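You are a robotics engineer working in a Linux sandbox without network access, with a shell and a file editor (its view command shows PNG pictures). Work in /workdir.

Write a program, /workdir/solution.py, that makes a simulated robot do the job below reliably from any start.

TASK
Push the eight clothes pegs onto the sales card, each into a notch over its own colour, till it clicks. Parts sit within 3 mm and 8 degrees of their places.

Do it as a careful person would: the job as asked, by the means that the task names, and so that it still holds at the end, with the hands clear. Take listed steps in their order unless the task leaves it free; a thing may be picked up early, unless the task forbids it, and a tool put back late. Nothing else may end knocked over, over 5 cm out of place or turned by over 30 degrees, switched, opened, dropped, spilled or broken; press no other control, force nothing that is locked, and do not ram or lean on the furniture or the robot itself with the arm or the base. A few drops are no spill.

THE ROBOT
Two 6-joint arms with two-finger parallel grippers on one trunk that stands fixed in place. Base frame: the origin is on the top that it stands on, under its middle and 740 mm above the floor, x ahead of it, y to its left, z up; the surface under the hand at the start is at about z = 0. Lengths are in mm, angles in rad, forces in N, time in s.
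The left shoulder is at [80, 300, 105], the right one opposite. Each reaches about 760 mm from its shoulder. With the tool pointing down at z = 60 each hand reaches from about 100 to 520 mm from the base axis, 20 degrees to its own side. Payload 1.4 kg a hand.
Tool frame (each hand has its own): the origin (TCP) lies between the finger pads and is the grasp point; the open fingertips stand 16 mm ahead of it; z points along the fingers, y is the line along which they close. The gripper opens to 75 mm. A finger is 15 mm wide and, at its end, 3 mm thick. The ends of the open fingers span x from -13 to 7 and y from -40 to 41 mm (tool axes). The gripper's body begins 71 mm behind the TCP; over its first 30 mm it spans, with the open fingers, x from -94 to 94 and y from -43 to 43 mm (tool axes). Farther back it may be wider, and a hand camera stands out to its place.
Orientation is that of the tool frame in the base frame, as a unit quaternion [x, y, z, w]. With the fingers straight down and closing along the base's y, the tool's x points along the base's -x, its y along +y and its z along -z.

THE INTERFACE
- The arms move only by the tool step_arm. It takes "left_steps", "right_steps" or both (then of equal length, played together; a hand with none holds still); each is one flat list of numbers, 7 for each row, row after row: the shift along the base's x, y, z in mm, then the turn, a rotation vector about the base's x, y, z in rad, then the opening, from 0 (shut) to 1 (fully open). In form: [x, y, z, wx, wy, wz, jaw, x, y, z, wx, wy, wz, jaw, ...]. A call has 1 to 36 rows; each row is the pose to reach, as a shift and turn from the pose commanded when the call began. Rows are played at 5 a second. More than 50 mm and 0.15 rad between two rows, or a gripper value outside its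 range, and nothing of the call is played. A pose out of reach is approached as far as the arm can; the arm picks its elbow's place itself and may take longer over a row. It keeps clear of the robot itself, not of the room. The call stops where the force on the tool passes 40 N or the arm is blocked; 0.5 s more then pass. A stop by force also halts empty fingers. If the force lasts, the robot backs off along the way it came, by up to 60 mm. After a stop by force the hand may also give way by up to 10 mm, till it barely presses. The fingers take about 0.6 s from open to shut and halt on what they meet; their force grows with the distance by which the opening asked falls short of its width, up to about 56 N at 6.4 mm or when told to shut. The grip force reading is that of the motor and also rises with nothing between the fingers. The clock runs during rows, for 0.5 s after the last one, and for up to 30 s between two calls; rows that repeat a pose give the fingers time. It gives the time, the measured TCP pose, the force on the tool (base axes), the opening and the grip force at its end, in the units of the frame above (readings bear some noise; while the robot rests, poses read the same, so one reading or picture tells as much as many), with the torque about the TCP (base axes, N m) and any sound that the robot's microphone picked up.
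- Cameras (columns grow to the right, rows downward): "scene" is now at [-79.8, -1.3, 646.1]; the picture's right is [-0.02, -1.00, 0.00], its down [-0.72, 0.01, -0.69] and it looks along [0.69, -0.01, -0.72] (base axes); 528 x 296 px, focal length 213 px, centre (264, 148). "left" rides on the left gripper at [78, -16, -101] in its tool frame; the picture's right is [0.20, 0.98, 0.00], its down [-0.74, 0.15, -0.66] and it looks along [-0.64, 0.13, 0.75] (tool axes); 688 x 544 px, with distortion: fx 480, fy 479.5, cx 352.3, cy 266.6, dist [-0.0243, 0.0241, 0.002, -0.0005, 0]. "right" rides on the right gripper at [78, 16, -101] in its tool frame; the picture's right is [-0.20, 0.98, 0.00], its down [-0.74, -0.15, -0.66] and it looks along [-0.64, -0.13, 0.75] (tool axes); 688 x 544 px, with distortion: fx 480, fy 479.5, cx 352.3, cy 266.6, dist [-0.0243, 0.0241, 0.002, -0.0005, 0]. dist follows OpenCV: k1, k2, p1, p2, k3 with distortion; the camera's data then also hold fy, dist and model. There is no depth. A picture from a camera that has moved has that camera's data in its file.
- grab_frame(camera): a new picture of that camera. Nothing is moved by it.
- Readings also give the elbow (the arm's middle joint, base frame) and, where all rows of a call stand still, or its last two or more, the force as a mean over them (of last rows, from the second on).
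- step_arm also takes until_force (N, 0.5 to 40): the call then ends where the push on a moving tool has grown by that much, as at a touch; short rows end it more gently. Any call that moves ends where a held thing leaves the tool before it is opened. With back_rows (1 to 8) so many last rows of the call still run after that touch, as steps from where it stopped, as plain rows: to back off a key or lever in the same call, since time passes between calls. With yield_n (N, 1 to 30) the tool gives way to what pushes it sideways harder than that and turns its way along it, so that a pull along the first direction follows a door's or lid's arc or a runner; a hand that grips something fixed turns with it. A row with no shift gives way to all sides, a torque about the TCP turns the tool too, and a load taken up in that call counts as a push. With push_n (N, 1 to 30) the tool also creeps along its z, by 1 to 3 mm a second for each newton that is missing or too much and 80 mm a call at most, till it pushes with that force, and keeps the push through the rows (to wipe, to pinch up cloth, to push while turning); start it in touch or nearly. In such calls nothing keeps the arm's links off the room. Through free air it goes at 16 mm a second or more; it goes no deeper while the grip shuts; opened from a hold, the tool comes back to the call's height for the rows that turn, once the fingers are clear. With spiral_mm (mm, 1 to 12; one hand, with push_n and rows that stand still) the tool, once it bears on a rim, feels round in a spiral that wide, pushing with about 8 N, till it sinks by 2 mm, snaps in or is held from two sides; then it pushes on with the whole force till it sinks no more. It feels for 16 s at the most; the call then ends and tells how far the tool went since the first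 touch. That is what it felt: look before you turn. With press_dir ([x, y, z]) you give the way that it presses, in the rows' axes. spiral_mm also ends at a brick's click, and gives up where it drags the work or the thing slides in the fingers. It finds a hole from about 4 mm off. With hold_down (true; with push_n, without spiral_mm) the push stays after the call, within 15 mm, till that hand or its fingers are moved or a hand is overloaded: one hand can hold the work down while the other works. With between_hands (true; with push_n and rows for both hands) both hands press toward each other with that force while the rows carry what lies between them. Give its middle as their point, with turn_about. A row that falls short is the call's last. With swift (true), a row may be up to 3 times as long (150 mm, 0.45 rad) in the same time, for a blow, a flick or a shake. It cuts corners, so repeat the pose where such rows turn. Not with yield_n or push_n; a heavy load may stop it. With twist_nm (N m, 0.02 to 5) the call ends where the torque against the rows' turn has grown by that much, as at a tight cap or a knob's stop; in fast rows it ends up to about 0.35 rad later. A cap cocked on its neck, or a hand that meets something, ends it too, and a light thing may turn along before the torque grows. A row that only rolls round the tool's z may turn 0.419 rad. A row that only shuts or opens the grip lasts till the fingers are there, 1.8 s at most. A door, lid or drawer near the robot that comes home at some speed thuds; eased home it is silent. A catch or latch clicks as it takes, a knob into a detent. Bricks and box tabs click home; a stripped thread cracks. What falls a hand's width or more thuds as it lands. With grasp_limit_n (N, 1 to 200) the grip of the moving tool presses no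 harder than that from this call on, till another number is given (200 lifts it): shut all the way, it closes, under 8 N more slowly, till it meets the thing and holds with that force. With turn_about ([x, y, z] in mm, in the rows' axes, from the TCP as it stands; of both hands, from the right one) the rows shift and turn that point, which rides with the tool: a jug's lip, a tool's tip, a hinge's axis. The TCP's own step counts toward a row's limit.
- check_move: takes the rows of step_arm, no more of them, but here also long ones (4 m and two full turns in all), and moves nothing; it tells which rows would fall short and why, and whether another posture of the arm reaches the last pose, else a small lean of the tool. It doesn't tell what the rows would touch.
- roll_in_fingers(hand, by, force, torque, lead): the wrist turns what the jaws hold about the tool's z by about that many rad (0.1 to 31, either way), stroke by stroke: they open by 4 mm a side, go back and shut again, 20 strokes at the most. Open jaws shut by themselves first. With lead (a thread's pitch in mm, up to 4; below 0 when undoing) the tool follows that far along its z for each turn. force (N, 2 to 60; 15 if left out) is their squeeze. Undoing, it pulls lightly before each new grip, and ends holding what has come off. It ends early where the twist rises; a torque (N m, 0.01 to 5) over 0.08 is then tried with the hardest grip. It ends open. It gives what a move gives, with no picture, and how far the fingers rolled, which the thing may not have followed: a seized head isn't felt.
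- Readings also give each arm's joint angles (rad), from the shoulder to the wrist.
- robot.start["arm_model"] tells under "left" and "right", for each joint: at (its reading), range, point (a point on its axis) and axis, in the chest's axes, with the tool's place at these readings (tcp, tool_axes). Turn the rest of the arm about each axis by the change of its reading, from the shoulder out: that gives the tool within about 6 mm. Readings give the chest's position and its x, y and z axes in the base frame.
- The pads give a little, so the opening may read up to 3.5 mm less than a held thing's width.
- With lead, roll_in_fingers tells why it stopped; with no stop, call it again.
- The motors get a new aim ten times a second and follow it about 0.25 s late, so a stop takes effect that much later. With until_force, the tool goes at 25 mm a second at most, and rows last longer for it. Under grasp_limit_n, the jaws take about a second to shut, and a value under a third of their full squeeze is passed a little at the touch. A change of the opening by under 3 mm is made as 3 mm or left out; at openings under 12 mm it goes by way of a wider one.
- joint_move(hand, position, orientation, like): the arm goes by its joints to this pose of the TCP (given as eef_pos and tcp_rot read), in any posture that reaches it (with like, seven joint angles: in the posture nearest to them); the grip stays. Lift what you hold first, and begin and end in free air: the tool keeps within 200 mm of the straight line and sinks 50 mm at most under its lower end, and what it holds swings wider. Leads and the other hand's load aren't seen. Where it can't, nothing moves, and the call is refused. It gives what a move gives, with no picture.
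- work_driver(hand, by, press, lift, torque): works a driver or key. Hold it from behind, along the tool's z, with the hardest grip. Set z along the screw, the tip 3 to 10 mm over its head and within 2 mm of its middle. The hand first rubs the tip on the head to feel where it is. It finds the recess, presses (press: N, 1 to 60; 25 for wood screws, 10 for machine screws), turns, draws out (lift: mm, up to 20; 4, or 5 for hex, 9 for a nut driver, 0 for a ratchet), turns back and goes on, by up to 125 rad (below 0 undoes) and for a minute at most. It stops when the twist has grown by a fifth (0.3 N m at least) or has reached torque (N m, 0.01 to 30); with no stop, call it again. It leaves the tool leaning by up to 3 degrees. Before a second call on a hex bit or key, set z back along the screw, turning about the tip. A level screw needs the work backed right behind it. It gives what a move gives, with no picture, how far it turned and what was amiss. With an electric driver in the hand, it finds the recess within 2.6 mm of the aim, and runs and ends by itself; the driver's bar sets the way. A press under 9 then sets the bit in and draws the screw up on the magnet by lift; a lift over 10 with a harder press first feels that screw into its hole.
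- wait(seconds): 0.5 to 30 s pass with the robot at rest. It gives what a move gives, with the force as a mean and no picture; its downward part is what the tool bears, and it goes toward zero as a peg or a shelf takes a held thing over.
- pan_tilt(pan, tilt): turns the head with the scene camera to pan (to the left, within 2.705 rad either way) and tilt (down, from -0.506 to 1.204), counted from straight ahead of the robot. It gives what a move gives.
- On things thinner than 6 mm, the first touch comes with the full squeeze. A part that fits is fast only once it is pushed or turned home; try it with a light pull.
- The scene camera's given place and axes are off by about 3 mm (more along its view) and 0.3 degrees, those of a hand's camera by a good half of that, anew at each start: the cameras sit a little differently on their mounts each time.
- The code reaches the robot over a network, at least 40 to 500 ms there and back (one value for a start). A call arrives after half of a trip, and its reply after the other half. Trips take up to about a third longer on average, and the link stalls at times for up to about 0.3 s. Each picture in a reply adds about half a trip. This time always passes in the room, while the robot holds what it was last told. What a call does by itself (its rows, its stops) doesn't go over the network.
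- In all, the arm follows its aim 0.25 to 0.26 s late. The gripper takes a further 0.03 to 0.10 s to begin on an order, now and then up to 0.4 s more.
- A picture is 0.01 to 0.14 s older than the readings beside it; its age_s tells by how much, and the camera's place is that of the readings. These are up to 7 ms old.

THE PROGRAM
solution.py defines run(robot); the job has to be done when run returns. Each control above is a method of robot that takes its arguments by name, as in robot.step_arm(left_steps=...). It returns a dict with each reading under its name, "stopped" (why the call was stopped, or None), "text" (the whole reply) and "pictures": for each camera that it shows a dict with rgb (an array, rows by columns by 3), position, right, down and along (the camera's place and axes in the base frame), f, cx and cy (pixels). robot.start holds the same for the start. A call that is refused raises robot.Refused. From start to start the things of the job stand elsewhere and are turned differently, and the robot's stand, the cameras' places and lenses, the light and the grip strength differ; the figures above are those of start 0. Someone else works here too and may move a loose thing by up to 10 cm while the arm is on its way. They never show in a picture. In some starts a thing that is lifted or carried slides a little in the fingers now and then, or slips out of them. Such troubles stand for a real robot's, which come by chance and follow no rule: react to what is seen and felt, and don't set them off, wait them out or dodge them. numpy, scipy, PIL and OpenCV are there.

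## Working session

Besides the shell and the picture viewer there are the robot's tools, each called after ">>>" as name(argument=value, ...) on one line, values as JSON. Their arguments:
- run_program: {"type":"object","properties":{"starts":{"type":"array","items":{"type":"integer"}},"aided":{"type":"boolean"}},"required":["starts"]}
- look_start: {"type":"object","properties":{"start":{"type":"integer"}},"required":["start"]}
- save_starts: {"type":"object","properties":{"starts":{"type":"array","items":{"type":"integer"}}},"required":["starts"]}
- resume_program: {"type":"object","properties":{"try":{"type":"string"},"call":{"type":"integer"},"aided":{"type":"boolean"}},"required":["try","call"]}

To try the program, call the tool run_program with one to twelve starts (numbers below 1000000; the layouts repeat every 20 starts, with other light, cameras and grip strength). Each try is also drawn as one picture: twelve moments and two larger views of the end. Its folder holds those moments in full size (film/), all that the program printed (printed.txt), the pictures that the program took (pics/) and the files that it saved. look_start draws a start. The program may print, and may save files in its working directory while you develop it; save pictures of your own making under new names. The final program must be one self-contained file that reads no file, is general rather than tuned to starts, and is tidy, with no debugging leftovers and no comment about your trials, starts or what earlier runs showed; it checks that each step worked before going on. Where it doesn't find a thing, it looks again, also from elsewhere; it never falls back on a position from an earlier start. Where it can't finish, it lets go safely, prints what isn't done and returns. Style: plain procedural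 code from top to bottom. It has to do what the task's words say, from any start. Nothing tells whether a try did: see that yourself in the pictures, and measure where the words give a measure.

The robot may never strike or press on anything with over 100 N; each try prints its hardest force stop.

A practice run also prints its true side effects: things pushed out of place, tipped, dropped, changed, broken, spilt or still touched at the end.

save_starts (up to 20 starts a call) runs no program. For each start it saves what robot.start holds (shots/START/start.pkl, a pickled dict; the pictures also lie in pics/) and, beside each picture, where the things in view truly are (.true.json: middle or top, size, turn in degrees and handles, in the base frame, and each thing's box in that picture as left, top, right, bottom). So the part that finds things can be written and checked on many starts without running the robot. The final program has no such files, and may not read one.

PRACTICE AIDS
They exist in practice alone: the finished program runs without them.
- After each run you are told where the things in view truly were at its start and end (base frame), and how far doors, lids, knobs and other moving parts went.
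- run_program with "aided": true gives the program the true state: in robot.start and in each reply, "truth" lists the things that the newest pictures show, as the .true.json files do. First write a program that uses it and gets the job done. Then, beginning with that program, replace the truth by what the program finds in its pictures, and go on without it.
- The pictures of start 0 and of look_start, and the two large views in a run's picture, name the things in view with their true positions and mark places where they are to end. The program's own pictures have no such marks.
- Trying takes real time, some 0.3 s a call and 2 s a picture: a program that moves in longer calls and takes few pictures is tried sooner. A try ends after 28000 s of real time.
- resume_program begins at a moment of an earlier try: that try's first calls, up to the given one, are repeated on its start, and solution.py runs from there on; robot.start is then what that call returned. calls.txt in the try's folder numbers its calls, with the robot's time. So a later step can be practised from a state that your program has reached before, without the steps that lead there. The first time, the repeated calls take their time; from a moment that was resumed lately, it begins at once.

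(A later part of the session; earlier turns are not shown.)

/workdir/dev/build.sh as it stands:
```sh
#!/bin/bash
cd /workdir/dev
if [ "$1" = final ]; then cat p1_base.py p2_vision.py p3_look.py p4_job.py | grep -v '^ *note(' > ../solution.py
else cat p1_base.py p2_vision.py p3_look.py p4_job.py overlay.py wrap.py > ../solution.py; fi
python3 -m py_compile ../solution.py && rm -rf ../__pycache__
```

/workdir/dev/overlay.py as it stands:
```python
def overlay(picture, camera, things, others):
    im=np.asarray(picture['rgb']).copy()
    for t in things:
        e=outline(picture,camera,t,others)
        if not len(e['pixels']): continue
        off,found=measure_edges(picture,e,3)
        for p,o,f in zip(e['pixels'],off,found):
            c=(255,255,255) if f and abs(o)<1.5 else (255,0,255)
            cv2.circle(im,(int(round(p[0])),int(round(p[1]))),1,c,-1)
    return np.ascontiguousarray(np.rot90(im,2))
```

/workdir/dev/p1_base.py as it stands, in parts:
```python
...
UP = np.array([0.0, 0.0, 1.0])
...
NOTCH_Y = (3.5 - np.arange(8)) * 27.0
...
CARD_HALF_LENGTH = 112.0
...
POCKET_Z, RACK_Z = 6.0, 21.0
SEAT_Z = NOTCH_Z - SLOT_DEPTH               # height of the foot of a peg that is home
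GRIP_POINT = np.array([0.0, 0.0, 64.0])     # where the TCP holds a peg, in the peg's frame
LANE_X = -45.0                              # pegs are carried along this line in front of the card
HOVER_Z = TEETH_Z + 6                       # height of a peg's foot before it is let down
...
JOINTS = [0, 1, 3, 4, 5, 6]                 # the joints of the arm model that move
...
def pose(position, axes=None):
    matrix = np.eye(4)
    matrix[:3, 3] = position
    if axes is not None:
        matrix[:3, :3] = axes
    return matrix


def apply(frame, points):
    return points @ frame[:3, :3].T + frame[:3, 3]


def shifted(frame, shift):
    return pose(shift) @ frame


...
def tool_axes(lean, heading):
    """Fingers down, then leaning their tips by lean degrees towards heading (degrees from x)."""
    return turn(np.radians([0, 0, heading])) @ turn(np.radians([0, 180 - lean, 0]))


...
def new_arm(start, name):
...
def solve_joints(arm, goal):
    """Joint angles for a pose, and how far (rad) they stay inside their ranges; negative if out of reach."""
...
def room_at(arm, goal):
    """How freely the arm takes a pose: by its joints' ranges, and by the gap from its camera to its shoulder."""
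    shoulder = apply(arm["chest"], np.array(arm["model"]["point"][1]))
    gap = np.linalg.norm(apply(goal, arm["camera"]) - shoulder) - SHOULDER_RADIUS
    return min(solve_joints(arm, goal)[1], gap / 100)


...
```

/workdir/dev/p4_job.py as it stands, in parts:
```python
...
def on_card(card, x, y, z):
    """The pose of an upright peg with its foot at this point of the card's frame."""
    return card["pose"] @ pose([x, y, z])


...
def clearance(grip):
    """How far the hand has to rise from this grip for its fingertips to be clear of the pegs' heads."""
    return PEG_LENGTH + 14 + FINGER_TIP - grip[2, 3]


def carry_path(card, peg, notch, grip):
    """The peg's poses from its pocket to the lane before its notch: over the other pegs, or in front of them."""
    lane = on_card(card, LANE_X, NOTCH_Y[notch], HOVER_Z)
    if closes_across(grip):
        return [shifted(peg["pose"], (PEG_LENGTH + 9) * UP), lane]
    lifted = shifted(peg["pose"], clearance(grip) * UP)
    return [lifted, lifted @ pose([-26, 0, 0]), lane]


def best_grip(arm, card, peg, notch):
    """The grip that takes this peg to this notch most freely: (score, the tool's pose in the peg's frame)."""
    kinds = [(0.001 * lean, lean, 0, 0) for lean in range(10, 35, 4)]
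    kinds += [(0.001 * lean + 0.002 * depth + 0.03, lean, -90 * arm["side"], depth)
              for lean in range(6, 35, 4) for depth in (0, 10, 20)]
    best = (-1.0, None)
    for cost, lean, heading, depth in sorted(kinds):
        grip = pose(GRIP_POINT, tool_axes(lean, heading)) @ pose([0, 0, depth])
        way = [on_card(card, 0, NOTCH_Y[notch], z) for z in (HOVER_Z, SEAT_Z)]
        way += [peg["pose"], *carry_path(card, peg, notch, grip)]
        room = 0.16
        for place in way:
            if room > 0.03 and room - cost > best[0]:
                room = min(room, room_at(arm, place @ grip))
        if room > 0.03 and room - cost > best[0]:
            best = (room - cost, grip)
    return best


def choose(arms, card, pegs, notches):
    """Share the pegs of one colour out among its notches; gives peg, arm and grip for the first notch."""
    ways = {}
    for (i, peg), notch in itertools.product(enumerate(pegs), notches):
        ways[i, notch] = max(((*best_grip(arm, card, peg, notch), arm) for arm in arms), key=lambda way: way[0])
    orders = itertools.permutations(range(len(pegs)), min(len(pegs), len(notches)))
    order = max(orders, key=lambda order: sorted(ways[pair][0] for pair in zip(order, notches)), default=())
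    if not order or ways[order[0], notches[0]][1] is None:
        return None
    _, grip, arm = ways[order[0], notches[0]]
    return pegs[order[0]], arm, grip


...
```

```bash
cd /workdir && cat > dev/t_b.py <<'EOF'
import pickle
def note(*a):pass
exec(''.join(open(f'/workdir/dev/{n}.py').read() for n in ('p1_base','p2_vision','p3_look','p4_job')))
np.set_printoptions(precision=2,suppress=True,linewidth=220)
d=pickle.load(open(f'/workdir/shots/0/start.pkl','rb'))
arm=new_arm(d,'right')
low,high=np.array(arm["model"]["range"])[JOINTS].T
def m(T):
    q,ok=solve_joints(arm,T); r=np.minimum(q-low,high-q); x=room_at(arm,T)
    return f"{x:5.2f}({r.argmin() if x==ok else 'c'})"
for py,nys in ((-292,(-32.5,-167.5)),(-334,(-5.5,-194.5)),(-376,(-32.5,-167.5))):
  print(py,'grasp, +40, over, front, behind, lane/hover 1, lane/hover 2')
  for head,lean,dp in ((90,2,20),(90,6,10),(90,6,20),(90,10,10),(90,10,20),(90,14,10),(90,14,20),(90,18,20),(0,6,0),(0,10,0),(0,14,0)):
    g=pose(GRIP_POINT,tool_axes(lean,head))@pose([0,0,dp]); c=clearance(g)
    print(' ',head,lean,dp,*[m(pose(p)@g) for p in [(190,py,6),(190,py,6+c),(190,py,87),(164,py,6+c),(216,py,6+c)]+[(x,ny,110) for ny in nys for x in (165,210)]])
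EOF
python3 dev/t_b.py
```

```text
-292 grasp, +40, over, front, behind, lane/hover 1, lane/hover 2
  90 2 20  0.39(3)  0.14(3)  0.06(3)  0.08(3)  0.19(3)  0.11(3)  0.09(3)  0.09(3)  0.11(3)
  90 6 10  0.34(3)  0.14(3)  0.02(3)  0.08(3)  0.19(3)  0.14(3)  0.12(3)  0.09(3)  0.11(3)
  90 6 20  0.38(3)  0.14(3)  0.06(3)  0.08(3)  0.19(3)  0.18(3)  0.16(3)  0.13(3)  0.15(3)
  90 10 10  0.33(3)  0.13(3)  0.02(3)  0.07(3)  0.18(3)  0.21(3)  0.19(3)  0.12(3)  0.14(3)
  90 10 20  0.37(3)  0.13(3)  0.05(3)  0.07(3)  0.18(3)  0.25(3)  0.23(3)  0.16(3)  0.18(3)
  90 14 10  0.31(3)  0.12(3)  0.00(3)  0.06(3)  0.17(3)  0.28(3)  0.26(3)  0.15(3)  0.17(3)
  90 14 20  0.36(3)  0.12(3)  0.04(3)  0.06(3)  0.17(3)  0.32(3)  0.30(3)  0.19(3)  0.21(3)
  90 18 20  0.34(3)  0.11(3)  0.03(3)  0.04(3)  0.16(3)  0.39(3)  0.37(3)  0.22(3)  0.24(3)
  0 6 0 -0.11(c)  0.25(3)  0.10(3)  0.19(3)  0.30(3)  0.05(3)  0.05(3)  0.03(3)  0.07(3)
  0 10 0 -0.19(c)  0.18(c)  0.13(3)  0.18(c)  0.25(c)  0.07(3)  0.09(3)  0.05(3)  0.11(3)
  0 14 0 -0.26(c)  0.11(c)  0.17(3)  0.12(c)  0.17(c)  0.10(3)  0.12(3)  0.08(3)  0.15(3)
-334 grasp, +40, over, front, behind, lane/hover 1, lane/hover 2
  90 2 20  0.36(3)  0.11(3)  0.04(3)  0.05(3)  0.17(3)  0.09(3)  0.06(3)  0.06(3)  0.09(3)
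  90 6 10  0.30(3)  0.10(3) -0.01(3)  0.03(3)  0.16(3)  0.12(3)  0.10(3)  0.05(3)  0.08(3)
  90 6 20  0.34(3)  0.10(3)  0.02(3)  0.03(3)  0.16(3)  0.16(3)  0.14(3)  0.09(3)  0.12(3)
  90 10 10  0.28(3)  0.08(3) -0.03(3)  0.01(3)  0.14(3)  0.20(3)  0.17(3)  0.08(3)  0.10(3)
  90 10 20  0.32(3)  0.08(3)  0.00(3)  0.01(3)  0.14(3)  0.24(3)  0.21(3)  0.12(3)  0.14(3)
  90 14 10  0.26(3)  0.06(3) -0.06(3) -0.01(3)  0.12(3)  0.27(3)  0.25(3)  0.10(3)  0.13(3)
  90 14 20  0.28(5)  0.06(3) -0.02(3) -0.01(3)  0.12(3)  0.31(3)  0.29(3)  0.14(3)  0.17(3)
  90 18 20  0.20(5)  0.03(3) -0.05(3) -0.04(3)  0.10(3)  0.39(3)  0.36(3)  0.16(3)  0.19(3)
  0 6 0 -0.14(c)  0.24(c)  0.10(3)  0.20(3)  0.30(3)  0.03(3)  0.02(3)  0.01(3)  0.07(3)
  0 10 0 -0.21(c)  0.16(c)  0.14(3)  0.16(c)  0.24(c)  0.06(3)  0.06(3)  0.04(3)  0.11(3)
  0 14 0 -0.29(c)  0.09(c)  0.17(3)  0.10(c)  0.15(c)  0.08(3)  0.09(3)  0.06(3)  0.14(3)
-376 grasp, +40, over, front, behind, lane/hover 1, lane/hover 2
  90 2 20  0.21(5)  0.12(3)  0.04(3)  0.05(3)  0.17(3)  0.11(3)  0.09(3)  0.09(3)  0.11(3)
  90 6 10  0.13(5)  0.09(3) -0.02(3)  0.03(3)  0.15(3)  0.14(3)  0.12(3)  0.09(3)  0.11(3)
  90 6 20  0.14(5)  0.09(3)  0.01(3)  0.03(3)  0.15(3)  0.18(3)  0.16(3)  0.13(3)  0.15(3)
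  90 10 10  0.05(5)  0.05(5) -0.05(3) -0.04(5)  0.12(5)  0.21(3)  0.19(3)  0.12(3)  0.14(3)
  90 10 20  0.06(5)  0.06(5) -0.01(3) -0.03(5)  0.12(3)  0.25(3)  0.23(3)  0.16(3)  0.18(3)
  90 14 10 -0.02(5) -0.02(5) -0.08(3) -0.13(5)  0.05(5)  0.28(3)  0.26(3)  0.15(3)  0.17(3)
  90 14 20 -0.01(5) -0.01(5) -0.05(3) -0.11(5)  0.06(5)  0.32(3)  0.30(3)  0.19(3)  0.21(3)
  90 18 20 -0.08(5) -0.08(5) -0.08(5) -0.19(5) -0.00(5)  0.39(3)  0.37(3)  0.22(3)  0.24(3)
  0 6 0  0.08(c)  0.27(3)  0.12(3)  0.23(3)  0.31(3)  0.05(3)  0.05(3)  0.03(3)  0.07(3)
  0 10 0  0.02(c)  0.30(3)  0.15(3)  0.25(3)  0.35(3)  0.07(3)  0.09(3)  0.05(3)  0.11(3)
  0 14 0 -0.03(c)  0.26(c)  0.18(3)  0.27(3)  0.31(c)  0.10(3)  0.12(3)  0.08(3)  0.15(3)
```

```bash
cd /workdir && python3 - <<'EOF'
s=open('dev/p4_job.py').read()
a=s.index('def carry_path'); b=s.index('def choose')
s=s[:a]+'''def carry_path(card, peg, notch, grip):
    """The peg's way: out of its pocket, along behind the other pegs, and round the card's end to face its notch."""
    x, y, _ = apply(np.linalg.inv(card["pose"]), peg["pose"][:3, 3])
    z, end = POCKET_Z + clearance(grip), np.sign(y) * CARD_HALF_LENGTH
    corners = [(x + 26, y, z), (x + 26, 1.4 * end, z), (LANE_X, 1.1 * end, z + 15), (LANE_X, NOTCH_Y[notch], HOVER_Z)]
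    return [shifted(peg["pose"], clearance(grip) * UP)] + [on_card(card, *corner) for corner in corners]


def best_grip(arm, card, peg, notch):
    """The grip that takes this peg to this notch most freely: (score, the tool's pose in the peg's frame).

    Each kind of grip has a cost, a lean, a heading and an extra depth. The hand is turned to close on
    the peg's front and back only on its own side of the card, where its camera then stays off the card.
    """
    own_side = arm["side"] * (peg["pose"][1, 3] - card["pose"][1, 3]) > 0
    kinds = [(0.001 * abs(lean - 18) + 0.04 * (not own_side), lean, 0, 0) for lean in range(10, 35, 4)]
    kinds += [(0.001 * abs(lean - 18) + 0.002 * depth + 0.03, lean, -90 * arm["side"], depth)
              for lean in range(6, 35, 4) for depth in (0, 10, 20) if own_side]
    best = (-1.0, None)
    for cost, lean, heading, depth in sorted(kinds):
        grip = pose(GRIP_POINT, tool_axes(lean, heading)) @ pose([0, 0, depth])
        way = [on_card(card, 0, NOTCH_Y[notch], z) for z in (HOVER_Z, SEAT_Z)]
        way += [peg["pose"], *carry_path(card, peg, notch, grip)]
        room = 0.18
        for place in way:
            if room > 0.03 and room - cost > best[0]:
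                room = min(room, room_at(arm, place @ grip))
        if room > 0.03 and room - cost > best[0]:
            best = (room - cost, grip)
    return best


'''+s[b:]
open('dev/p4_job.py','w').write(s)
EOF
python3 dev/t_plan.py; dev/build.sh
```

```text
210 -100 0:r-234B10/64(0.08) 7:l234B30/64(0.18) 1:r-276B6/64(0.08) 6:r-192B14/64(0.11) 2:l318B18/64(0.23) 5:l192B26/64(0.29) 3:r-318A22/64(0.14) 4:l276B22/64(0.22) 3.2
260 50 0:l234B18/64(0.19) 7:r-234A22/64(0.20) 1:r-192B26/64(0.27) 6:r-276A26/64(0.21) 2:l318A14/64(0.14) 5:l192A22/64(0.17) 3:l276B14/64(0.16) 4:r-318B18/64(0.20) 2.4
260 0 0:l234A18/64(0.19) 7:r-234A18/64(0.19) 1:r-276B22/64(0.20) 6:r-192A18/64(0.18) 2:l318B14/64(0.17) 5:l192A34/64(0.19) 3:l276B18/64(0.22) 4:r-318B14/64(0.17) 2.2
260 -50 0:l234A22/64(0.20) 7:r-234B18/64(0.19) 1:r-192B18/64(0.23) 6:r-276B14/64(0.16) 2:l192A26/64(0.18) 5:l318B22/64(0.21) 3:l276A34/64(0.20) 4:r-318A14/64(0.13) 2.4
260 -100 0:r-234B14/64(0.16) 7:l234B34/64(0.23) 1:r-192B18/64(0.19) 6:r-276A14/64(0.15) 2:l318B22/64(0.27) 5:r192A18/64(0.19) 3:l276B22/64(0.22) 4:r-318A18/64(0.19) 2.7
310 0 0:l234A18/64(0.23) 7:r-234A18/64(0.23) 1:r-192A34/64(0.19) 6:r-276A18/64(0.21) 2:l318A18/64(0.19) 5:l192A30/64(0.21) 3:l276A22/64(0.20) 4:r-318A22/64(0.20) 2.1
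310 -50 0:l234A18/64(0.19) 7:r-234A18/64(0.25) 1:r-192A26/64(0.20) 6:r-276A18/64(0.24) 2:l318A26/64(0.22) 5:l192B26/64(0.22) 3:l276A30/64(0.22) 4:r-318A18/64(0.21) 2.2
310 -100 0:l234A26/64(0.22) 7:r-234A18/64(0.26) 1:r-192A22/64(0.23) 6:r-276A18/64(0.26) 2:l318A34/64(0.21) 5:r192A22/64(0.21) 3:l276B26/64(0.23) 4:r-318A18/64(0.24) 2.5
310 -150 0:l234A34/64(0.23) 7:r-234A18/64(0.26) 1:r-192A18/64(0.22) 6:r-276A18/64(0.26) 2:l318B30/64(0.30) 5:r192A18/64(0.26) 3:l276B30/64(0.18) 4:r-318A18/64(0.26) 2.9
```

```bash
cd /workdir && python3 - <<'EOF'
s=open('dev/p4_job.py').read()
s=s.replace("Each kind of grip has a cost, a lean, a heading and an extra depth. The hand","Each kind of grip has a cost, a lean and a heading. The hand")
s=s.replace('''    kinds = [(0.001 * abs(lean - 18) + 0.04 * (not own_side), lean, 0, 0) for lean in range(10, 35, 4)]
    kinds += [(0.001 * abs(lean - 18) + 0.002 * depth + 0.03, lean, -90 * arm["side"], depth)
              for lean in range(6, 35, 4) for depth in (0, 10, 20) if own_side]''','''    headings = {0: 0, -90 * arm["side"]: 0.03} if own_side else {0: 0.04}
    kinds = [(cost + 0.001 * abs(lean - 18), lean, heading)
             for heading, cost in headings.items() for lean in range(6, 35, 4)]''')
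s=s.replace("for cost, lean, heading, depth in sorted(kinds):","for cost, lean, heading in sorted(kinds):")
s=s.replace("tool_axes(lean, heading)) @ pose([0, 0, depth])","tool_axes(lean, heading))")
open('dev/p4_job.py','w').write(s)
EOF
dev/build.sh
```

```text
(no output)
```

>>> run_program(starts=[0,2,10,16], aided=true)

```text
start 0: the program ran to its end; ended at 425 s after 272 calls; force stops 0; side effects: blue peg is still touched; picture: runs/015_start0/film.png
truly, at the start (base frame, mm): clothes peg middle [240.0, 234.0, 42.0], turned -90.0 degrees; clothes peg middle [240.0, -192.0, 42.0], turned -90.0 degrees; clothes peg middle [240.0, 318.0, 42.0], turned -90.0 degrees; clothes peg middle [240.0, -318.0, 42.0], turned -90.0 degrees; clothes peg middle [240.0, 276.0, 42.0], turned -90.0 degrees; clothes peg middle [240.0, 192.0, 42.0], turned -90.0 degrees; clothes peg middle [240.0, -276.0, 42.0], turned -90.0 degrees; clothes peg middle [240.0, -234.0, 42.0], turned -90.0 degrees; leaflet middle [538.0, -126.0, 133.0], turned -82.0 degrees; sales card carton middle [630.0, -520.0, 70.0], turned -93.0 degrees; sales card middle [260.0, 0.0, 55.0], turned -90.0 degrees
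truly, at the end (base frame, mm): clothes peg middle [260.0, 95.0, 97.0], turned -90.0 degrees; clothes peg middle [260.0, -68.0, 97.0], turned -90.0 degrees; clothes peg middle [260.0, 40.0, 97.0], turned -91.0 degrees; clothes peg middle [258.0, -13.0, 146.0], turned -90.0 degrees; clothes peg middle [260.0, 13.0, 97.0], turned -90.0 degrees; clothes peg middle [260.0, -40.0, 97.0], turned -92.0 degrees; clothes peg middle [260.0, 68.0, 97.0], turned -91.0 degrees; clothes peg middle [260.0, -94.0, 97.0], turned -90.0 degrees; sales card middle [260.0, 0.0, 55.0], turned -90.0 degrees; leaflet middle [538.0, -126.0, 133.0], turned -82.0 degrees
put failed 4

start 2: the program ran to its end; ended at 425 s after 294 calls; force stops 0; side effects: none; picture: runs/015_start2/film.png
truly, at the start (base frame, mm): clothes peg middle [190.0, 134.0, 42.0], turned -90.0 degrees; clothes peg middle [190.0, -292.0, 42.0], turned -90.0 degrees; clothes peg middle [190.0, 218.0, 42.0], turned -90.0 degrees; clothes peg middle [190.0, 176.0, 42.0], turned -90.0 degrees; clothes peg middle [190.0, 92.0, 42.0], turned -90.0 degrees; clothes peg middle [190.0, -334.0, 42.0], turned -90.0 degrees; leaflet middle [403.0, -240.0, 133.0], turned -81.0 degrees; sales card middle [210.0, -100.0, 55.0], turned -90.0 degrees; sales card carton middle [580.0, -620.0, 70.0], turned -93.0 degrees
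truly, at the end (base frame, mm): clothes peg middle [210.0, -196.0, 99.0], turned -90.0 degrees; clothes peg middle [211.0, -32.0, 98.0], turned -90.0 degrees; clothes peg middle [210.0, -139.0, 97.0], turned -91.0 degrees; clothes peg middle [259.0, -166.0, 6.0], turned 96.0 degrees; clothes peg middle [190.0, 176.0, 42.0], turned -90.0 degrees; clothes peg middle [211.0, -60.0, 98.0], turned -91.0 degrees; clothes peg middle [211.0, -168.0, 97.0], turned -90.0 degrees; clothes peg middle [211.0, -4.0, 97.0], turned -90.0 degrees; sales card middle [210.0, -100.0, 55.0], turned -90.0 degrees; leaflet middle [413.0, -240.0, 133.0], turned -84.0 degrees
put failed 3

start 10: the program ran to its end; ended at 87 s after 60 calls; force stops 0; side effects: red peg is still touched; picture: runs/015_start10/film.png
truly, at the start (base frame, mm): clothes peg middle [290.0, 84.0, 42.0], turned -90.0 degrees; clothes peg middle [290.0, -342.0, 42.0], turned -90.0 degrees; clothes peg middle [290.0, 168.0, 42.0], turned -90.0 degrees; clothes peg middle [290.0, 126.0, 42.0], turned -90.0 degrees; clothes peg middle [290.0, 42.0, 42.0], turned -90.0 degrees; clothes peg middle [290.0, -384.0, 42.0], turned -90.0 degrees; sales card middle [310.0, -150.0, 55.0], turned -90.0 degrees; leaflet middle [588.0, -141.0, 133.0], turned -82.0 degrees
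truly, at the end (base frame, mm): clothes peg middle [310.0, -58.0, 147.0], turned -90.0 degrees; clothes peg middle [290.0, -342.0, 42.0], turned -90.0 degrees; clothes peg middle [290.0, 168.0, 42.0], turned -90.0 degrees; clothes peg middle [290.0, -468.0, 42.0], turned -90.0 degrees; clothes peg middle [290.0, 126.0, 42.0], turned -90.0 degrees; clothes peg middle [290.0, 42.0, 42.0], turned -90.0 degrees; clothes peg middle [290.0, -426.0, 42.0], turned -90.0 degrees; clothes peg middle [290.0, -384.0, 42.0], turned -90.0 degrees; sales card middle [311.0, -151.0, 99.0], turned -90.0 degrees; leaflet middle [588.0, -141.0, 133.0], turned -82.0 degrees
put failed 0

start 16: the program ran to its end; ended at 341 s after 247 calls; force stops 0; side effects: yellow peg is still touched; picture: runs/015_start16/film.png
truly, at the start (base frame, mm): clothes peg middle [240.0, 284.0, 42.0], turned -90.0 degrees; clothes peg middle [240.0, -142.0, 42.0], turned -90.0 degrees; clothes peg middle [240.0, 368.0, 42.0], turned -90.0 degrees; clothes peg middle [240.0, -268.0, 42.0], turned -90.0 degrees; clothes peg middle [240.0, 326.0, 42.0], turned -90.0 degrees; clothes peg middle [240.0, 242.0, 42.0], turned -90.0 degrees; clothes peg middle [240.0, -226.0, 42.0], turned -90.0 degrees; clothes peg middle [240.0, -184.0, 42.0], turned -90.0 degrees; leaflet middle [514.0, 58.0, 133.0], turned -91.0 degrees; sales card middle [260.0, 50.0, 55.0], turned -90.0 degrees; sales card carton middle [630.0, -470.0, 70.0], turned -93.0 degrees
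truly, at the end (base frame, mm): clothes peg middle [260.0, 143.0, 152.0], turned -90.0 degrees; clothes peg middle [240.0, -142.0, 42.0], turned -90.0 degrees; clothes peg middle [240.0, 368.0, 42.0], turned -90.0 degrees; clothes peg middle [240.0, -268.0, 42.0], turned -90.0 degrees; clothes peg middle [240.0, 326.0, 42.0], turned -90.0 degrees; clothes peg middle [240.0, 242.0, 42.0], turned -90.0 degrees; clothes peg middle [260.0, 118.0, 156.0], turned -91.0 degrees; clothes peg middle [260.0, -46.0, 153.0], turned -91.0 degrees; sales card middle [260.0, 49.0, 110.0], turned -90.0 degrees; leaflet middle [514.0, 58.0, 133.0], turned -91.0 degrees
put failed 1
```

```bash
cd /workdir && f(){ sed 's/array//g' $1/notes.txt; }; echo START10; f runs/015_start10 | cut -c1-170; echo START16; f runs/015_start16 | grep -v "look\|held" | cut -c1-150 | head -90
```

```text
START10
[6] [ 313.  -146.1    0. ] [0, 1, 2, 3, 3, 2, 1, 0] [(0, ([ 291.9, -380.4])), (0, ([295.4,  90.1])), (1, ([ 288.7, -420.2])), (1, ([ 288.7, -335.9])), (2, ([291.9,  47.4]
[6] ===== 0 left [295.4  90.1   6. ] A 30.0 64.0
[8] look left True [(194, 195)] [ 1.  -0.7 -0.7] [3.1 4.1 0.1] 
[11] look left True [(60, 63), (45, 53), (67, 68), (68, 68)] [-0.1 -0.1 -0. ] [0.1 0.5 2. ] 
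[13] look left True [(63, 68), (57, 69), (55, 67), (46, 51)] [ 0.1 -0.1 -0. ] [0.4 0.7 0.3] 
[16] gripped 11.0 [-0.  -0.  -0.   0.6 -0.7 -0.5]
[18] held True (64, 66) [0.5 1.9 0.2] [ 2.6 -1.4 -0.5]
[20] look left True [(127, 130)] [-0.  -0.   0.1] [ 0.2 -0.1 -0.5] held centre [-45.1  93.  149.1] true [-47.  93. 150.] tilt 2 yaw -90.0
[24] held True (61, 65) [-0.1  0.1 -0.3] [-0.2  0.5 -0.2]
[24] look left False [(15, 17)] [0. 0. 0.] [0. 0. 0.] held centre [  0.6  95.2 144.9] true [ -3.  93. 146.] tilt 2 yaw -90.0
[24] hover miss [-0.8  0.7 -1.1]
[25] entered 1 [-0.4 94.5 86.1] [2.2, -1.9, 0.2]
[26] push [ 0.6 94.  81.1] [-0.2 -0.  -0.1] [1.51, -3.47, 0.87] [0.01, 0.06, 0.0]
[27] push [ 0.4 95.2 76.9] [-0.3 -0.1  0.1] [0.97, -2.26, 2.16] [0.02, 0.04, 0.02]
[28] push [-0.8 94.3 76. ] [-0.6 -0.3 -0. ] [1.0, -2.69, 4.85] [0.02, 0.09, 0.03]
[29] push [-0.7 95.  74.5] [-0.5 -0.1 -0. ] [-1.01, 1.61, 3.54] [-0.01, 0.01, 0.02]
[30] push [-0.5 94.7 74.2] [-0.6 -0.3 -0. ] [-0.64, 0.71, 3.25] [-0.02, 0.04, 0.01]
[31] push [-0.4 94.8 74.2] [-0.6 -0.3 -0. ] [-0.83, 1.73, 2.45] [0.0, 0.01, 0.0]
[32] push [-0.2 94.7 74.3] [-0.6 -0.4 -0. ] [-0.5, 0.28, 2.34] [-0.01, -0.01, 0.04]
[33] push [-0.2 94.7 74.3] [-0.6 -0.4 -0. ] [-1.05, 1.77, 1.08] [-0.02, 0.0, 0.03]
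[34] push [-0.5 94.5 74.4] [-0.4 -0.3 -0.1] [-0.67, 0.49, 1.97] [0.03, 0.12, -0.01]
[35] push [-0.3 94.3 72.8] [-0.4 -0.3 -0.1] [0.66, -1.17, 2.69] [-0.02, 0.01, 0.0]
[36] push [-0.8 94.7 71.9] [-0.4 -0.3 -0.1] [1.29, -1.97, 4.34] [0.01, 0.01, -0.02]
[37] push [-0.5 94.9 70.1] [-0.4 -0.1 -0.1] [0.86, -2.08, 5.68] [0.04, 0.02, 0.0]
[38] push [-0.4 95.  67.8] [-0.6 -0.3 -0.2] [0.55, -2.31, 6.11] [0.0, 0.0, 0.06]
[39] push [-0.5 94.8 66.2] [-0.6 -0.3 -0.2] [0.9, -1.57, 5.92] [0.01, 0.0, 0.0]
[40] push [-0.2 95.1 64.5] [-0.4 -0.3 -0.1] [-1.09, 1.13, 4.94] [0.0, 0.0, 0.02]
[41] push [-0.3 94.8 64.3] [-0.5 -0.3 -0. ] [-0.91, 2.18, 3.91] [0.02, -0.01, -0.02]
[42] push [ 0.  95.1 64.4] [-0.4 -0.3 -0.1] [-0.37, -0.48, 5.67] [0.05, 0.06, 0.02]
[43] push [-0.5 95.  63.9] [-0.7 -0.3 -0.2] [-0.67, 1.61, 5.71] [-0.18, 0.02, 0.0]
[44] push [-0.4 95.  63.9] [-0.7 -0.3 -0.2] [-0.55, 0.16, 5.78] [-0.06, 0.03, 0.0]
[45] push [-0.4 95.  63.9] [-0.7 -0.3 -0.2] [-0.39, 0.62, 5.51] [-0.1, 0.0, -0.02]
[46] push [-0.6 95.  63.9] [-0.6 -0.3 -0.2] [-1.4, 2.15, 3.86] [-0.09, 0.03, -0.03]
[47] push [-0.4 94.7 64.2] [-0.6 -0.3 -0.2] [-1.29, 1.68, 3.57] [-0.11, 0.07, -0.01]
[48] push [-0.7 94.5 64.2] [-0.4 -0.3 -0.1] [0.39, -0.82, 5.09] [-0.11, 0.1, -0.03]
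[49] push [-0.7 94.6 63.9] [-0.6 -0.3 -0. ] [-0.23, 0.38, 5.15] [0.01, 0.05, -0.01]
[50] push [-0.7 94.6 63.9] [-0.6 -0.3 -0. ] [-0.47, 0.23, 4.77] [0.05, 0.04, 0.0]
[51] push [-0.7 94.6 63.9] [-0.6 -0.3 -0.2] [-1.24, 2.2, 3.94] [-0.02, -0.01, -0.02]
[52] push [-0.2 94.8 64. ] [-0.6 -0.3 -0. ] [-1.18, 1.51, 3.63] [0.0, 0.05, -0.02]
[53] push [-0.6 94.5 64.1] [-0.7 -0.4 -0.1] [-0.8, 0.86, 3.43] [0.03, 0.07, -0.05]
[54] push [-0.4 94.6 64.1] [-0.7 -0.4 -0.1] [-1.82, 2.72, 2.59] [-0.01, 0.06, 0.01]
[55] push [-0.4 94.6 64.3] [-0.7 -0.4 -0.1] [-0.04, -0.7, 3.79] [0.0, 0.1, 0.0]
[56] unload [ 0.2 94.5 66.8] [-0.3 -0.3 -0.1] [1.3, -1.9, 0.6] [0.03, 0.02, 0.01]
[60] held False (18, 65) [0. 0. 0.] [0. 0. 0.]
START16
[6] [267.7  50.5   0. ] [0, 1, 2, 3, 3, 2, 1, 0] [(0, ([ 249.2, -190. ])), (0, ([250.5, 290.7])), (1, ([ 243.2, -231.2])), (1, ([ 242.3, -144.1])), (2
[6] ===== 0 left [250.5 290.7   6. ] B 18.0 64.0
[18] gripped 15.1 [ 0.   0.  -0.  -0.4  0.3 -0.2]
[27] hover miss [ 0.5  0.5 -0.5]
[28] entered 1 [-0.  94.4 87.4] [0.1, -0.1, 1.8]
[29] push [ 0.5 94.8 83.4] [ 0.  -0.1  0.1] [1.02, -0.65, 1.87] [0.05, 0.03, 0.0]
[30] push [ 1.  94.3 82.3] [-0.3 -0.7 -0.1] [0.61, -0.46, 4.67] [0.06, 0.02, 0.01]
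[31] push [ 0.4 94.2 81.4] [-0.4 -0.8 -0.2] [0.59, -0.12, 6.68] [0.08, -0.01, -0.03]
[32] push [ 0.3 95.  75.7] [-0.1 -0.4 -0.1] [1.16, -0.76, 6.7] [0.04, -0.05, 0.02]
[33] push [ 0.9 95.3 75.1] [-0.4 -0.9 -0. ] [0.07, -0.81, 9.81] [0.04, 0.02, 0.01]
[34] push [ 0.9 95.6 74. ] [-0.3 -0.8 -0.2] [-1.21, 0.04, 11.78] [0.05, 0.07, 0.03]
[35] push [ 0.7 95.3 73.5] [-0.4 -0.9 -0.3] [-0.32, -0.09, 14.45] [0.07, 0.03, 0.0]
[36] push [ 0.8 95.1 72.6] [-0.3 -0.8 -0.2] [-0.79, 0.38, 17.0] [0.05, 0.03, -0.02]
[37] push [ 0.6 95.5 71.8] [-0.2 -0.7 -0.2] [-0.96, 0.49, 19.02] [0.1, 0.05, 0.04]
[38] push [ 0.3 95.8 70.1] [-0.2 -0.5 -0.2] [-0.62, 0.17, 20.28] [0.02, 0.02, 0.01]
[39] push [ 0.4 96.  62.2] [ 0.2 -0.2 -0.2] [0.16, -0.28, 17.8] [-0.01, -0.01, 0.04]
[40] step_arm STOPPED: None ['heard: snap']
[40] push [ 0.2 95.2 59.1] [-0.1 -0.4 -0.3] [0.56, 0.14, 19.07] [-0.05, 0.03, -0.02]
[41] unload [ 1.  95.2 62.7] [-0.3 -0.4 -0.3] [-0.9, 0.3, -1.1] [0.02, -0.06, 0.06]
[45] seated (38, 39) [0.4 0.5 0.2] [ 0.1 -0.6 -1. ]
[45] ===== 7 right [ 249.2 -190.     6. ] A 22.0 64.0
[56] gripped 11.1 [-0.   0.   0.   0.2  0.5 -0.6]
[66] hover miss [0.4 2.7 0.4]
[70] hover miss [ 3.6 -0.6 -3.6]
[73] hover miss [ 0.3  0.6 -0. ]
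[74] entered 1 [  2.1 -94.5  91.4] [1.2, 0.7, 4.3]
[75] push [  4.3 -94.7  90.7] [ 0.6 -0.7  0.1] [0.72, 1.49, 6.04] [-0.06, 0.03, -0.02]
[76] push [  4.4 -94.8  90.3] [ 0.7 -0.9  0.1] [-0.04, -0.64, 10.43] [-0.06, -0.01, -0.01]
[77] push [  5.  -94.7  90. ] [ 0.6 -0.9 -0. ] [-0.78, -0.87, 14.65] [-0.06, 0.01, -0.03]
[78] push [  5.7 -96.7  70.4] [-1.4  0.5 -0.3] [0.83, -0.04, 6.85] [0.0, -0.17, -0.01]
[79] push [  5.5 -94.7  68.8] [ 0.2 -0.6 -0.2] [1.18, 1.4, 11.8] [-0.02, 0.04, -0.02]
[80] push [  5.6 -95.   67.2] [ 0.3 -0.8 -0.2] [-0.3, -0.99, 14.72] [0.0, 0.04, -0.01]
[81] push [  5.4 -95.   59.3] [-0.1 -0.3 -0.4] [0.25, -0.04, 14.36] [0.01, 0.02, -0.02]
[82] step_arm STOPPED: None ['heard: snap']
[82] push [  5.6 -94.9  53.9] [-0.1 -0.5 -0.3] [0.31, 0.41, 16.71] [-0.07, 0.03, -0.03]
[83] unload [  5.6 -93.8  55.3] [ 0.3 -0.6 -0.2] [-0.9, -3.1, -0.9] [0.04, -0.08, -0.02]
[87] seated (33, 41) [ 0.3  0.3 -0.9] [ 0.1 -0.4  0. ]
[87] ===== 1 right [ 246.8 -229.     6. ] B 26.0 64.0
[93] gripped 15.1 [ 0.  -0.  -0.  -0.1  0.6  1. ]
[101] hover miss [-0.  -0.  -1.8]
[102] entered 1 [ 0.4 68.8 88.2] [3.5, 5.2, 2.7]
[103] push [ 1.  68.7 84.2] [ 0.2 -0.2 -0. ] [2.04, 2.85, 1.62] [-0.03, 0.05, 0.05]
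[104] push [ 1.7 68.2 81.4] [ 0.6 -0.4 -0. ] [-0.64, -1.68, 0.51] [0.01, -0.05, 0.0]
[105] push [ 2.3 68.4 81.3] [ 0.7 -0.6 -0. ] [-0.78, -1.33, 1.02] [-0.03, 0.01, -0.02]
[106] push [ 2.1 68.5 81.3] [ 0.9 -0.8  0.1] [-1.26, -1.49, 0.83] [-0.03, -0.01, 0.01]
[107] push [ 1.7 68.7 81.3] [ 0.7 -0.6 -0. ] [-1.89, -2.72, -0.31] [0.02, -0.04, -0.01]
[108] push [ 2.2 68.6 81.4] [ 1.  -0.8 -0. ] [1.47, 2.64, 2.52] [-0.04, -0.03, 0.02]
[109] push [ 2.9 68.  81. ] [ 0.7 -0.7 -0.1] [-1.8, -2.8, 0.88] [0.05, 0.02, -0.01]
[110] push [ 3.  68.2 81.1] [ 0.9 -0.7 -0.1] [-1.45, -1.62, 0.85] [-0.01, -0.01, -0.02]
[111] push [ 2.7 68.3 81.2] [ 0.8 -0.6 -0.1] [-1.14, -1.4, -0.28] [0.02, -0.03, -0.02]
[112] push [ 2.5 68.4 81.4] [ 0.9 -0.7 -0.1] [0.67, 1.15, 2.1] [-0.05, 0.02, 0.0]
[113] push [ 2.6 68.3 80.9] [ 0.9 -0.7 -0. ] [-0.53, -0.31, 2.89] [0.06, 0.01, 0.02]
[114] push [ 3.2 68.1 80.6] [ 0.9 -0.7 -0. ] [-1.33, -2.19, 1.64] [0.03, -0.04, 0.0]
[115] push [ 3.1 68.2 80.8] [ 1.  -0.7  0. ] [-1.48, -2.26, 1.55] [-0.01, -0.01, -0.04]
[116] push [ 2.7 68.4 80.8] [ 1.  -0.7  0. ] [0.62, 1.83, 2.92] [-0.04, 0.0, 0.0]
[117] push [ 2.6 68.4 79.1] [ 0.8 -0.7  0.1] [1.09, 1.26, 4.21] [0.01, 0.02, 0.02]
[118] push [ 3.1 68.3 76.7] [ 0.9 -0.6  0. ] [-0.29, 0.14, 4.76] [-0.04, 0.0, -0.03]
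[119] push [ 2.4 68.5 75.3] [ 0.7 -0.6 -0. ] [0.15, -0.24, 5.23] [-0.03, 0.01, 0.0]
[120] push [ 2.6 68.4 75. ] [ 1.1 -0.7 -0. ] [0.98, 1.9, 7.1] [-0.05, 0.02, 0.02]
[121] push [ 3.4 67.8 73.8] [ 0.8 -0.6 -0.1] [0.03, 0.81, 7.56] [0.02, -0.05, -0.02]
[122] push [ 2.8 68.1 72.9] [ 0.9 -0.7 -0.1] [0.96, 2.21, 9.16] [0.02, 0.0, 0.0]
[123] push [ 1.6 68.9 69.9] [ 0.7 -0.6 -0. ] [-0.38, -1.14, 8.31] [-0.04, 0.02, 0.04]
[124] push [ 1.6 68.5 66. ] [ 0.4 -0.6  0. ] [-0.64, -0.86, 7.78] [-0.01, 0.03, 0.05]
[125] push [ 2.6 68.1 63.7] [ 0.6 -0.4 -0. ] [-0.75, -1.28, 8.22] [0.11, -0.05, -0.02]
[126] push [ 3.2 67.5 63.4] [ 0.9 -0.7 -0.1] [0.97, 1.48, 10.11] [0.08, 0.01, 0.0]
[127] push [ 2.7 67.9 62.9] [ 0.9 -0.7 -0.1] [-0.52, -2.48, 9.6] [0.16, 0.02, 0.03]
[128] push [ 3.1 67.7 63.1] [ 0.9 -0.8  0.1] [-1.4, -2.66, 8.92] [0.16, 0.01, 0.02]
[129] push [ 3.3 67.5 63.2] [ 1.  -0.6 -0.1] [-0.33, -0.72, 9.32] [0.02, 0.04, 0.03]
[130] push [ 3.3 67.6 63.1] [ 1.  -0.7  0. ] [-0.82, -1.36, 9.21] [0.24, 0.0, 0.01]
[131] push [ 3.3 67.6 63.1] [ 1.  -0.7  0. ] [-1.26, -2.36, 8.45] [0.16, 0.0, 0.01]
[132] push [ 2.8 67.8 63.2] [ 1.  -0.7  0.1] [-1.34, -2.5, 8.36] [0.11, -0.01, 0.01]
[133] unload [ 2.6 68.1 66.8] [ 0.9 -0.3  0.1] [1.9, 2.6, 1.1] [0.03, 0.05, -0.01]
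[140] hover miss [-0.4 -2.1 -2.5]
[143] hover miss [ 0.4 -0.1  0.4]
[144] entered 4 [ 4.1 66.3 85. ] [0.9, 1.1, 0.2]
[145] push [ 3.7 66.3 84.4] [ 0.5 -0.2  0.1] [2.57, 4.42, 3.09] [-0.03, 0.05, 0.01]
[146] push [ 4.6 65.6 84. ] [ 0.5 -0.3  0. ] [0.68, 1.03, 3.55] [-0.08, 0.03, -0.03]
[147] push [ 4.1 65.8 83.7] [ 0.5 -0.3  0. ] [-0.41, -0.37, 3.72] [0.0, 0.01, -0.01]
[148] push [ 3.8 66.1 83.7] [ 0.5 -0.4  0.2] [0.64, 1.33, 5.18] [0.0, 0.01, -0.01]
[149] push [ 4.6 65.5 83.3] [ 0.4 -0.4 -0.1] [-0.77, -1.07, 4.86] [-0.06, 0.02, 0.0]
[150] push [ 3.9 65.8 83.5] [ 0.3 -0.3  0. ] [-0.14, -1.12, 3.89] [0.01, -0.03, 0.02]
[151] push [ 4.4 65.7 83.7] [ 0.3 -0.3 -0.1] [1.75, 2.91, 5.99] [-0.05, 0.04, 0.01]
[152] push [ 4.4 65.6 83.3] [ 0.3 -0.3 -0.1] [-0.91, -0.95, 4.88] [-0.01, 0.01, -0.01]
[153] push [ 4.2 65.9 83.5] [ 0.4 -0.2 -0.1] [-1.74, -2.31, 3.07] [0.06, -0.02, -0.02]
[154] push [ 4.3 65.7 83.8] [ 0.4 -0.2 -0.1] [-0.3, -0.34, 2.71] [-0.04, -0.01, -0.01]
[155] push [ 4.2 65.9 83.8] [ 0.5 -0.3  0. ] [1.3, 1.73, 4.15] [-0.02, 0.02, 0.03]
[156] push [ 4.  66.  83.5] [ 0.7 -0.5 -0. ] [-0.73, -1.55, 2.49] [0.08, -0.03, -0.01]
[157] push [ 3.  66.9 83.4] [ 0.6 -0.3  0.2] [0.41, 0.23, 2.74] [0.0, 0.04, 0.04]
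[158] push [ 3.7 66.4 83.5] [ 0.7 -0.5 -0. ] [1.35, 2.51, 5.07] [-0.07, 0.01, 0.03]
[159] push [ 4.2 66.  83.4] [ 0.7 -0.5 -0. ] [-0.01, 0.32, 5.19] [-0.02, 0.02, -0.04]
```

```bash
cd /workdir && f(){ sed 's/array//g' $1/notes.txt; }; echo START0; f runs/015_start0 | grep -v "push\|unload" | cut -c1-170 | sed -n '24,200p' | grep -v "^\[[0-9]*\] look .*) *\] \[.*\] *$" ; echo START2; f runs/015_start2 | grep -v "push\|unload" | cut -c1-170 | tail -12
```

```text
START0
[60] held True (59, 59) [-0.5  1.3  0.4] [ 0.7  0.7 -2.1]
[62] look right True [(199, 202)] [-0.1  0.1 -0.1] [ 0.2 -0.3 -1.3] held centre [-44.  -95.4 144.6] true [-48. -96. 144.] tilt 3 yaw -90.0
[66] held True (54, 59) [0.2 0.1 0.1] [ 0.1 -0.1  0. ]
[66] look right True [(82, 84)] [0.1 0.  0.3] [-0.5  0.2  0.9] held centre [  0.8 -94.9 147.2] true [ -4. -95. 148.] tilt 3 yaw -89.0
[66] hover miss [-0.3 -0.6  1.2]
[67] entered 1 [  2.2 -92.4  86.3] [0.2, 1.4, 0.0]
[79] step_arm STOPPED: None ['heard: snap']
[84] seated (33, 39) [-0.2  0.4 -0.9] [ 0.1  0.2 -0.1]
[84] ===== 1 right [ 239.7 -273.8    6. ] B 22.0 64.0
[91] gripped 15.0 [ 0.   0.  -0.   0.2 -0.4  0.3]
[93] held True (51, 77) [-0.5 -1.2  0. ] [-1.3 -0.1  0. ]
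[95] look right True [(53, 62)] [-0.3 -0.1  0.2] [ 0.7 -0.4  0.5] held centre [-43.9  66.1 148.4] true [-45.  66. 148.] tilt 1 yaw -90.0
[98] held True (60, 78) [ 0.1  0.7 -0.3] [ 1.1  0.1 -0.3]
[98] look right False [(16, 32)] [0. 0. 0.] [0. 0. 0.] held centre [  1.5  67.4 146.5] true [ -1.  69. 148.] tilt 1 yaw -91.0
[98] hover miss [ 0.7 -0.5  0.5]
[99] entered 1 [ 0.1 66.9 83.9] [1.6, 2.5, 1.6]
[117] step_arm STOPPED: None ['heard: snap']
[122] seated (39, 39) [-0.2  0.4 -0.2] [ 0.1  0.4 -0.1]
[122] ===== 6 right [ 240.4 -189.     5.9] A 22.0 64.0
[128] gripped 11.2 [ 0.  -0.  -0.  -0.4 -0.5  0.8]
[130] held True (63, 64) [-0.8  1.4  0.1] [ 1.3 -0.5 -1.7]
[132] look right True [(206, 214)] [ 0.1 -0.3 -0. ] [ 1.1  0.2 -0.6] held centre [-42.9 -67.8 146.5] true [-45. -68. 147.] tilt 2 yaw -90.0
[135] held True (51, 63) [ 0.4 -0.1  0.1] [-0.2 -0.2  0.2]
[135] look right True [(67, 67)] [-0.  -0.1  0.3] [-1.2  1.   0.6] held centre [  0.3 -65.8 147.3] true [ -2. -66. 148.] tilt 2 yaw -90.0
[135] hover miss [-0.6  1.6  1.3]
[138] held True (49, 62) [0.2 0.1 0.1] [ 0.  -0.2 -0.2]
[138] look right True [(70, 70)] [ 0.1 -0.   0.1] [-0.2  0.   0.1] held centre [  0.7 -67.1 145.8] true [ -1. -67. 146.] tilt 1 yaw -90.0
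[138] hover miss [-0.4  0.4 -0.2]
[139] entered 1 [  1.2 -68.   85.6] [-0.4, -0.5, -0.6]
[149] step_arm STOPPED: None ['heard: snap']
[154] seated (28, 41) [ 0.1  0.2 -0.4] [ 0.  -0.4  0.2]
[154] ===== 2 left [240.2 326.3   6. ] B 14.0 64.0
[162] gripped 15.0 [-0.   0.  -0.   0.3  0.1 -1.3]
[164] held True (65, 81) [-0.4 -0.2  0.1] [-0.2 -0.6 -0.2]
[166] look left True [(123, 150)] [ 0.7  0.1 -0.1] [ 0.   0.  -0.3] held centre [-45.9  41.5 145.6] true [-48.  41. 144.] tilt 2 yaw -91.0
[169] held True (70, 81) [-0.1  0.1 -0.5] [0.3 0.  0.7]
[169] look left False [(1, 7)] [0. 0. 0.] [0. 0. 0.] held centre [  1.1  40.2 145.6] true [ -3.  39. 147.] tilt 1 yaw -90.0
[169] hover miss [ 0.1 -0.2 -0.4]
[170] entered 1 [ 1.  40.5 84.6] [0.8, -1.6, 0.4]
[181] step_arm STOPPED: None ['heard: snap']
[186] seated (34, 36) [0.4 0.4 0.1] [ 0.2 -0.3 -1.3]
[186] ===== 5 left [240.3 197.7   5.9] A 34.0 64.0
[193] gripped 11.2 [ 0.   0.  -0.   0.6 -0.  -0.2]
[195] held True (67, 75) [ 0.1 -1.4  0.8] [-1.3 -0.5  1.1]
[197] look left True [(210, 216)] [ 0.1 -0.5 -0.1] [ 1.5  0.9 -0.1] held centre [-42.  -39.1 147.7] true [-46. -39. 149.] tilt 1 yaw -90.0
[201] held True (56, 75) [-1.3  0.3 -1.8] [-0.1  0.3  0.2]
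[201] look left True [(64, 66)] [ 0.1 -0.2 -0.1] [-1.2 -0.8  0.2] held centre [  0.4 -41.1 146.1] true [ -5. -42. 149.] tilt 1 yaw -90.0
[201] hover miss [-0.6 -0.3  0.1]
[202] entered 1 [  2.  -40.2  86.6] [1.4, -2.7, 1.9]
[221] step_arm STOPPED: None ['heard: snap']
[226] seated (21, 40) [-0.3  0.1  0.4] [0.  0.5 0.2]
[226] ===== 3 left [240.7 283.8   6.1] B 18.0 64.0
[233] gripped 15.0 [-0.  -0.  -0.   0.6  0.   0.2]
[235] held True (66, 86) [-0.4 -1.  -0.1] [-1.  -0.1  0.9]
[237] look left True [(72, 83)] [0.4 0.  0.2] [-0.5  0.7  0. ] held centre [-47.5  14.1 146.9] true [-50.  15. 147.] tilt 2 yaw -90.0
[240] held True (66, 86) [ 0.2 -0.   1. ] [ 0.3  0.1 -0.4]
[240] look left False [(0, 0)] [0. 0. 0.] [0. 0. 0.] held centre [  0.6  14.5 146.6] true [ -3.  14. 149.] tilt 1 yaw -90.0
[240] hover miss [-0.4  0.9  0.6]
[241] entered 1 [ 1.7 12.2 85.9] [0.9, -1.7, 0.4]
[253] step_arm STOPPED: None ['heard: snap']
[258] seated (29, 34) [0.3 0.3 0.1] [ 0.1 -0.3 -0.6]
[258] ===== 4 right [ 240.2 -316.5    5.9] B 14.0 64.0
[266] gripped 15.0 [ 0.  -0.   0.  -0.1  0.2  0.3]
[268] held True (63, 77) [ 0.  -0.7 -0.4] [-0.3 -0.3 -0.5]
[270] look right True [(34, 42)] [-0.1 -0.  -0. ] [-0.1  0.7  0.2] held centre [-44.9 -14.  148.3] true [-46. -14. 148.] tilt 0 yaw -90.0
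[272] held False (33, 76) [0. 0. 0.] [0. 0. 0.]
START2
[282] step_arm STOPPED: None ["right hand out of reach, approached as far as the arm can: row 1 (row 1: the arm would meet the robot's body; short by 9.0 mm and 0.0 rad)"
[283] step_arm STOPPED: None ["right hand out of reach, approached as far as the arm can: row 1 (row 1: the arm would meet the robot's body; short by 9.0 mm and 0.0 rad)"
[284] step_arm STOPPED: None ["right hand out of reach, approached as far as the arm can: row 1 (row 1: the arm would meet the robot's body; short by 10.0 mm and 0.0 rad)
[285] held True (49, 65) [-0. -0. -0.] [-0.  0. -0.]
[285] look right False [(0, 0)] [0. 0. 0.] [0. 0. 0.] held centre [  10.4 -254.7   84.4] true [  11. -256.   86.] tilt 4 yaw -88.0
[285] hover miss [   9.4 -268.4  -61.6]
[286] step_arm STOPPED: None ["right hand out of reach, approached as far as the arm can: row 1 (row 1: the arm would meet the robot's body; short by 3.0 mm and 0.0 rad)"
[287] step_arm STOPPED: None ["right hand out of reach, approached as far as the arm can: row 1 (row 1: the arm would meet the robot's body; short by 4.0 mm and 0.0 rad)"
[287] entered 1 [  10.4 -254.9   48.4] [1.0, -0.3, 0.9]
[288] step_arm STOPPED: None ["right hand out of reach, approached as far as the arm can: row 2 (row 2: the arm would meet the robot's body; short by 6.0 mm and 0.0 rad)"
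[292] step_arm STOPPED: stopped in row 10 (right hand): the held thing left the tool; the commanded pose is now the measured one ['heard: pop, thud', 'stopped in row 10 (
[294] held False (6, 61) [0. 0. 0.] [0. 0. 0.]
```

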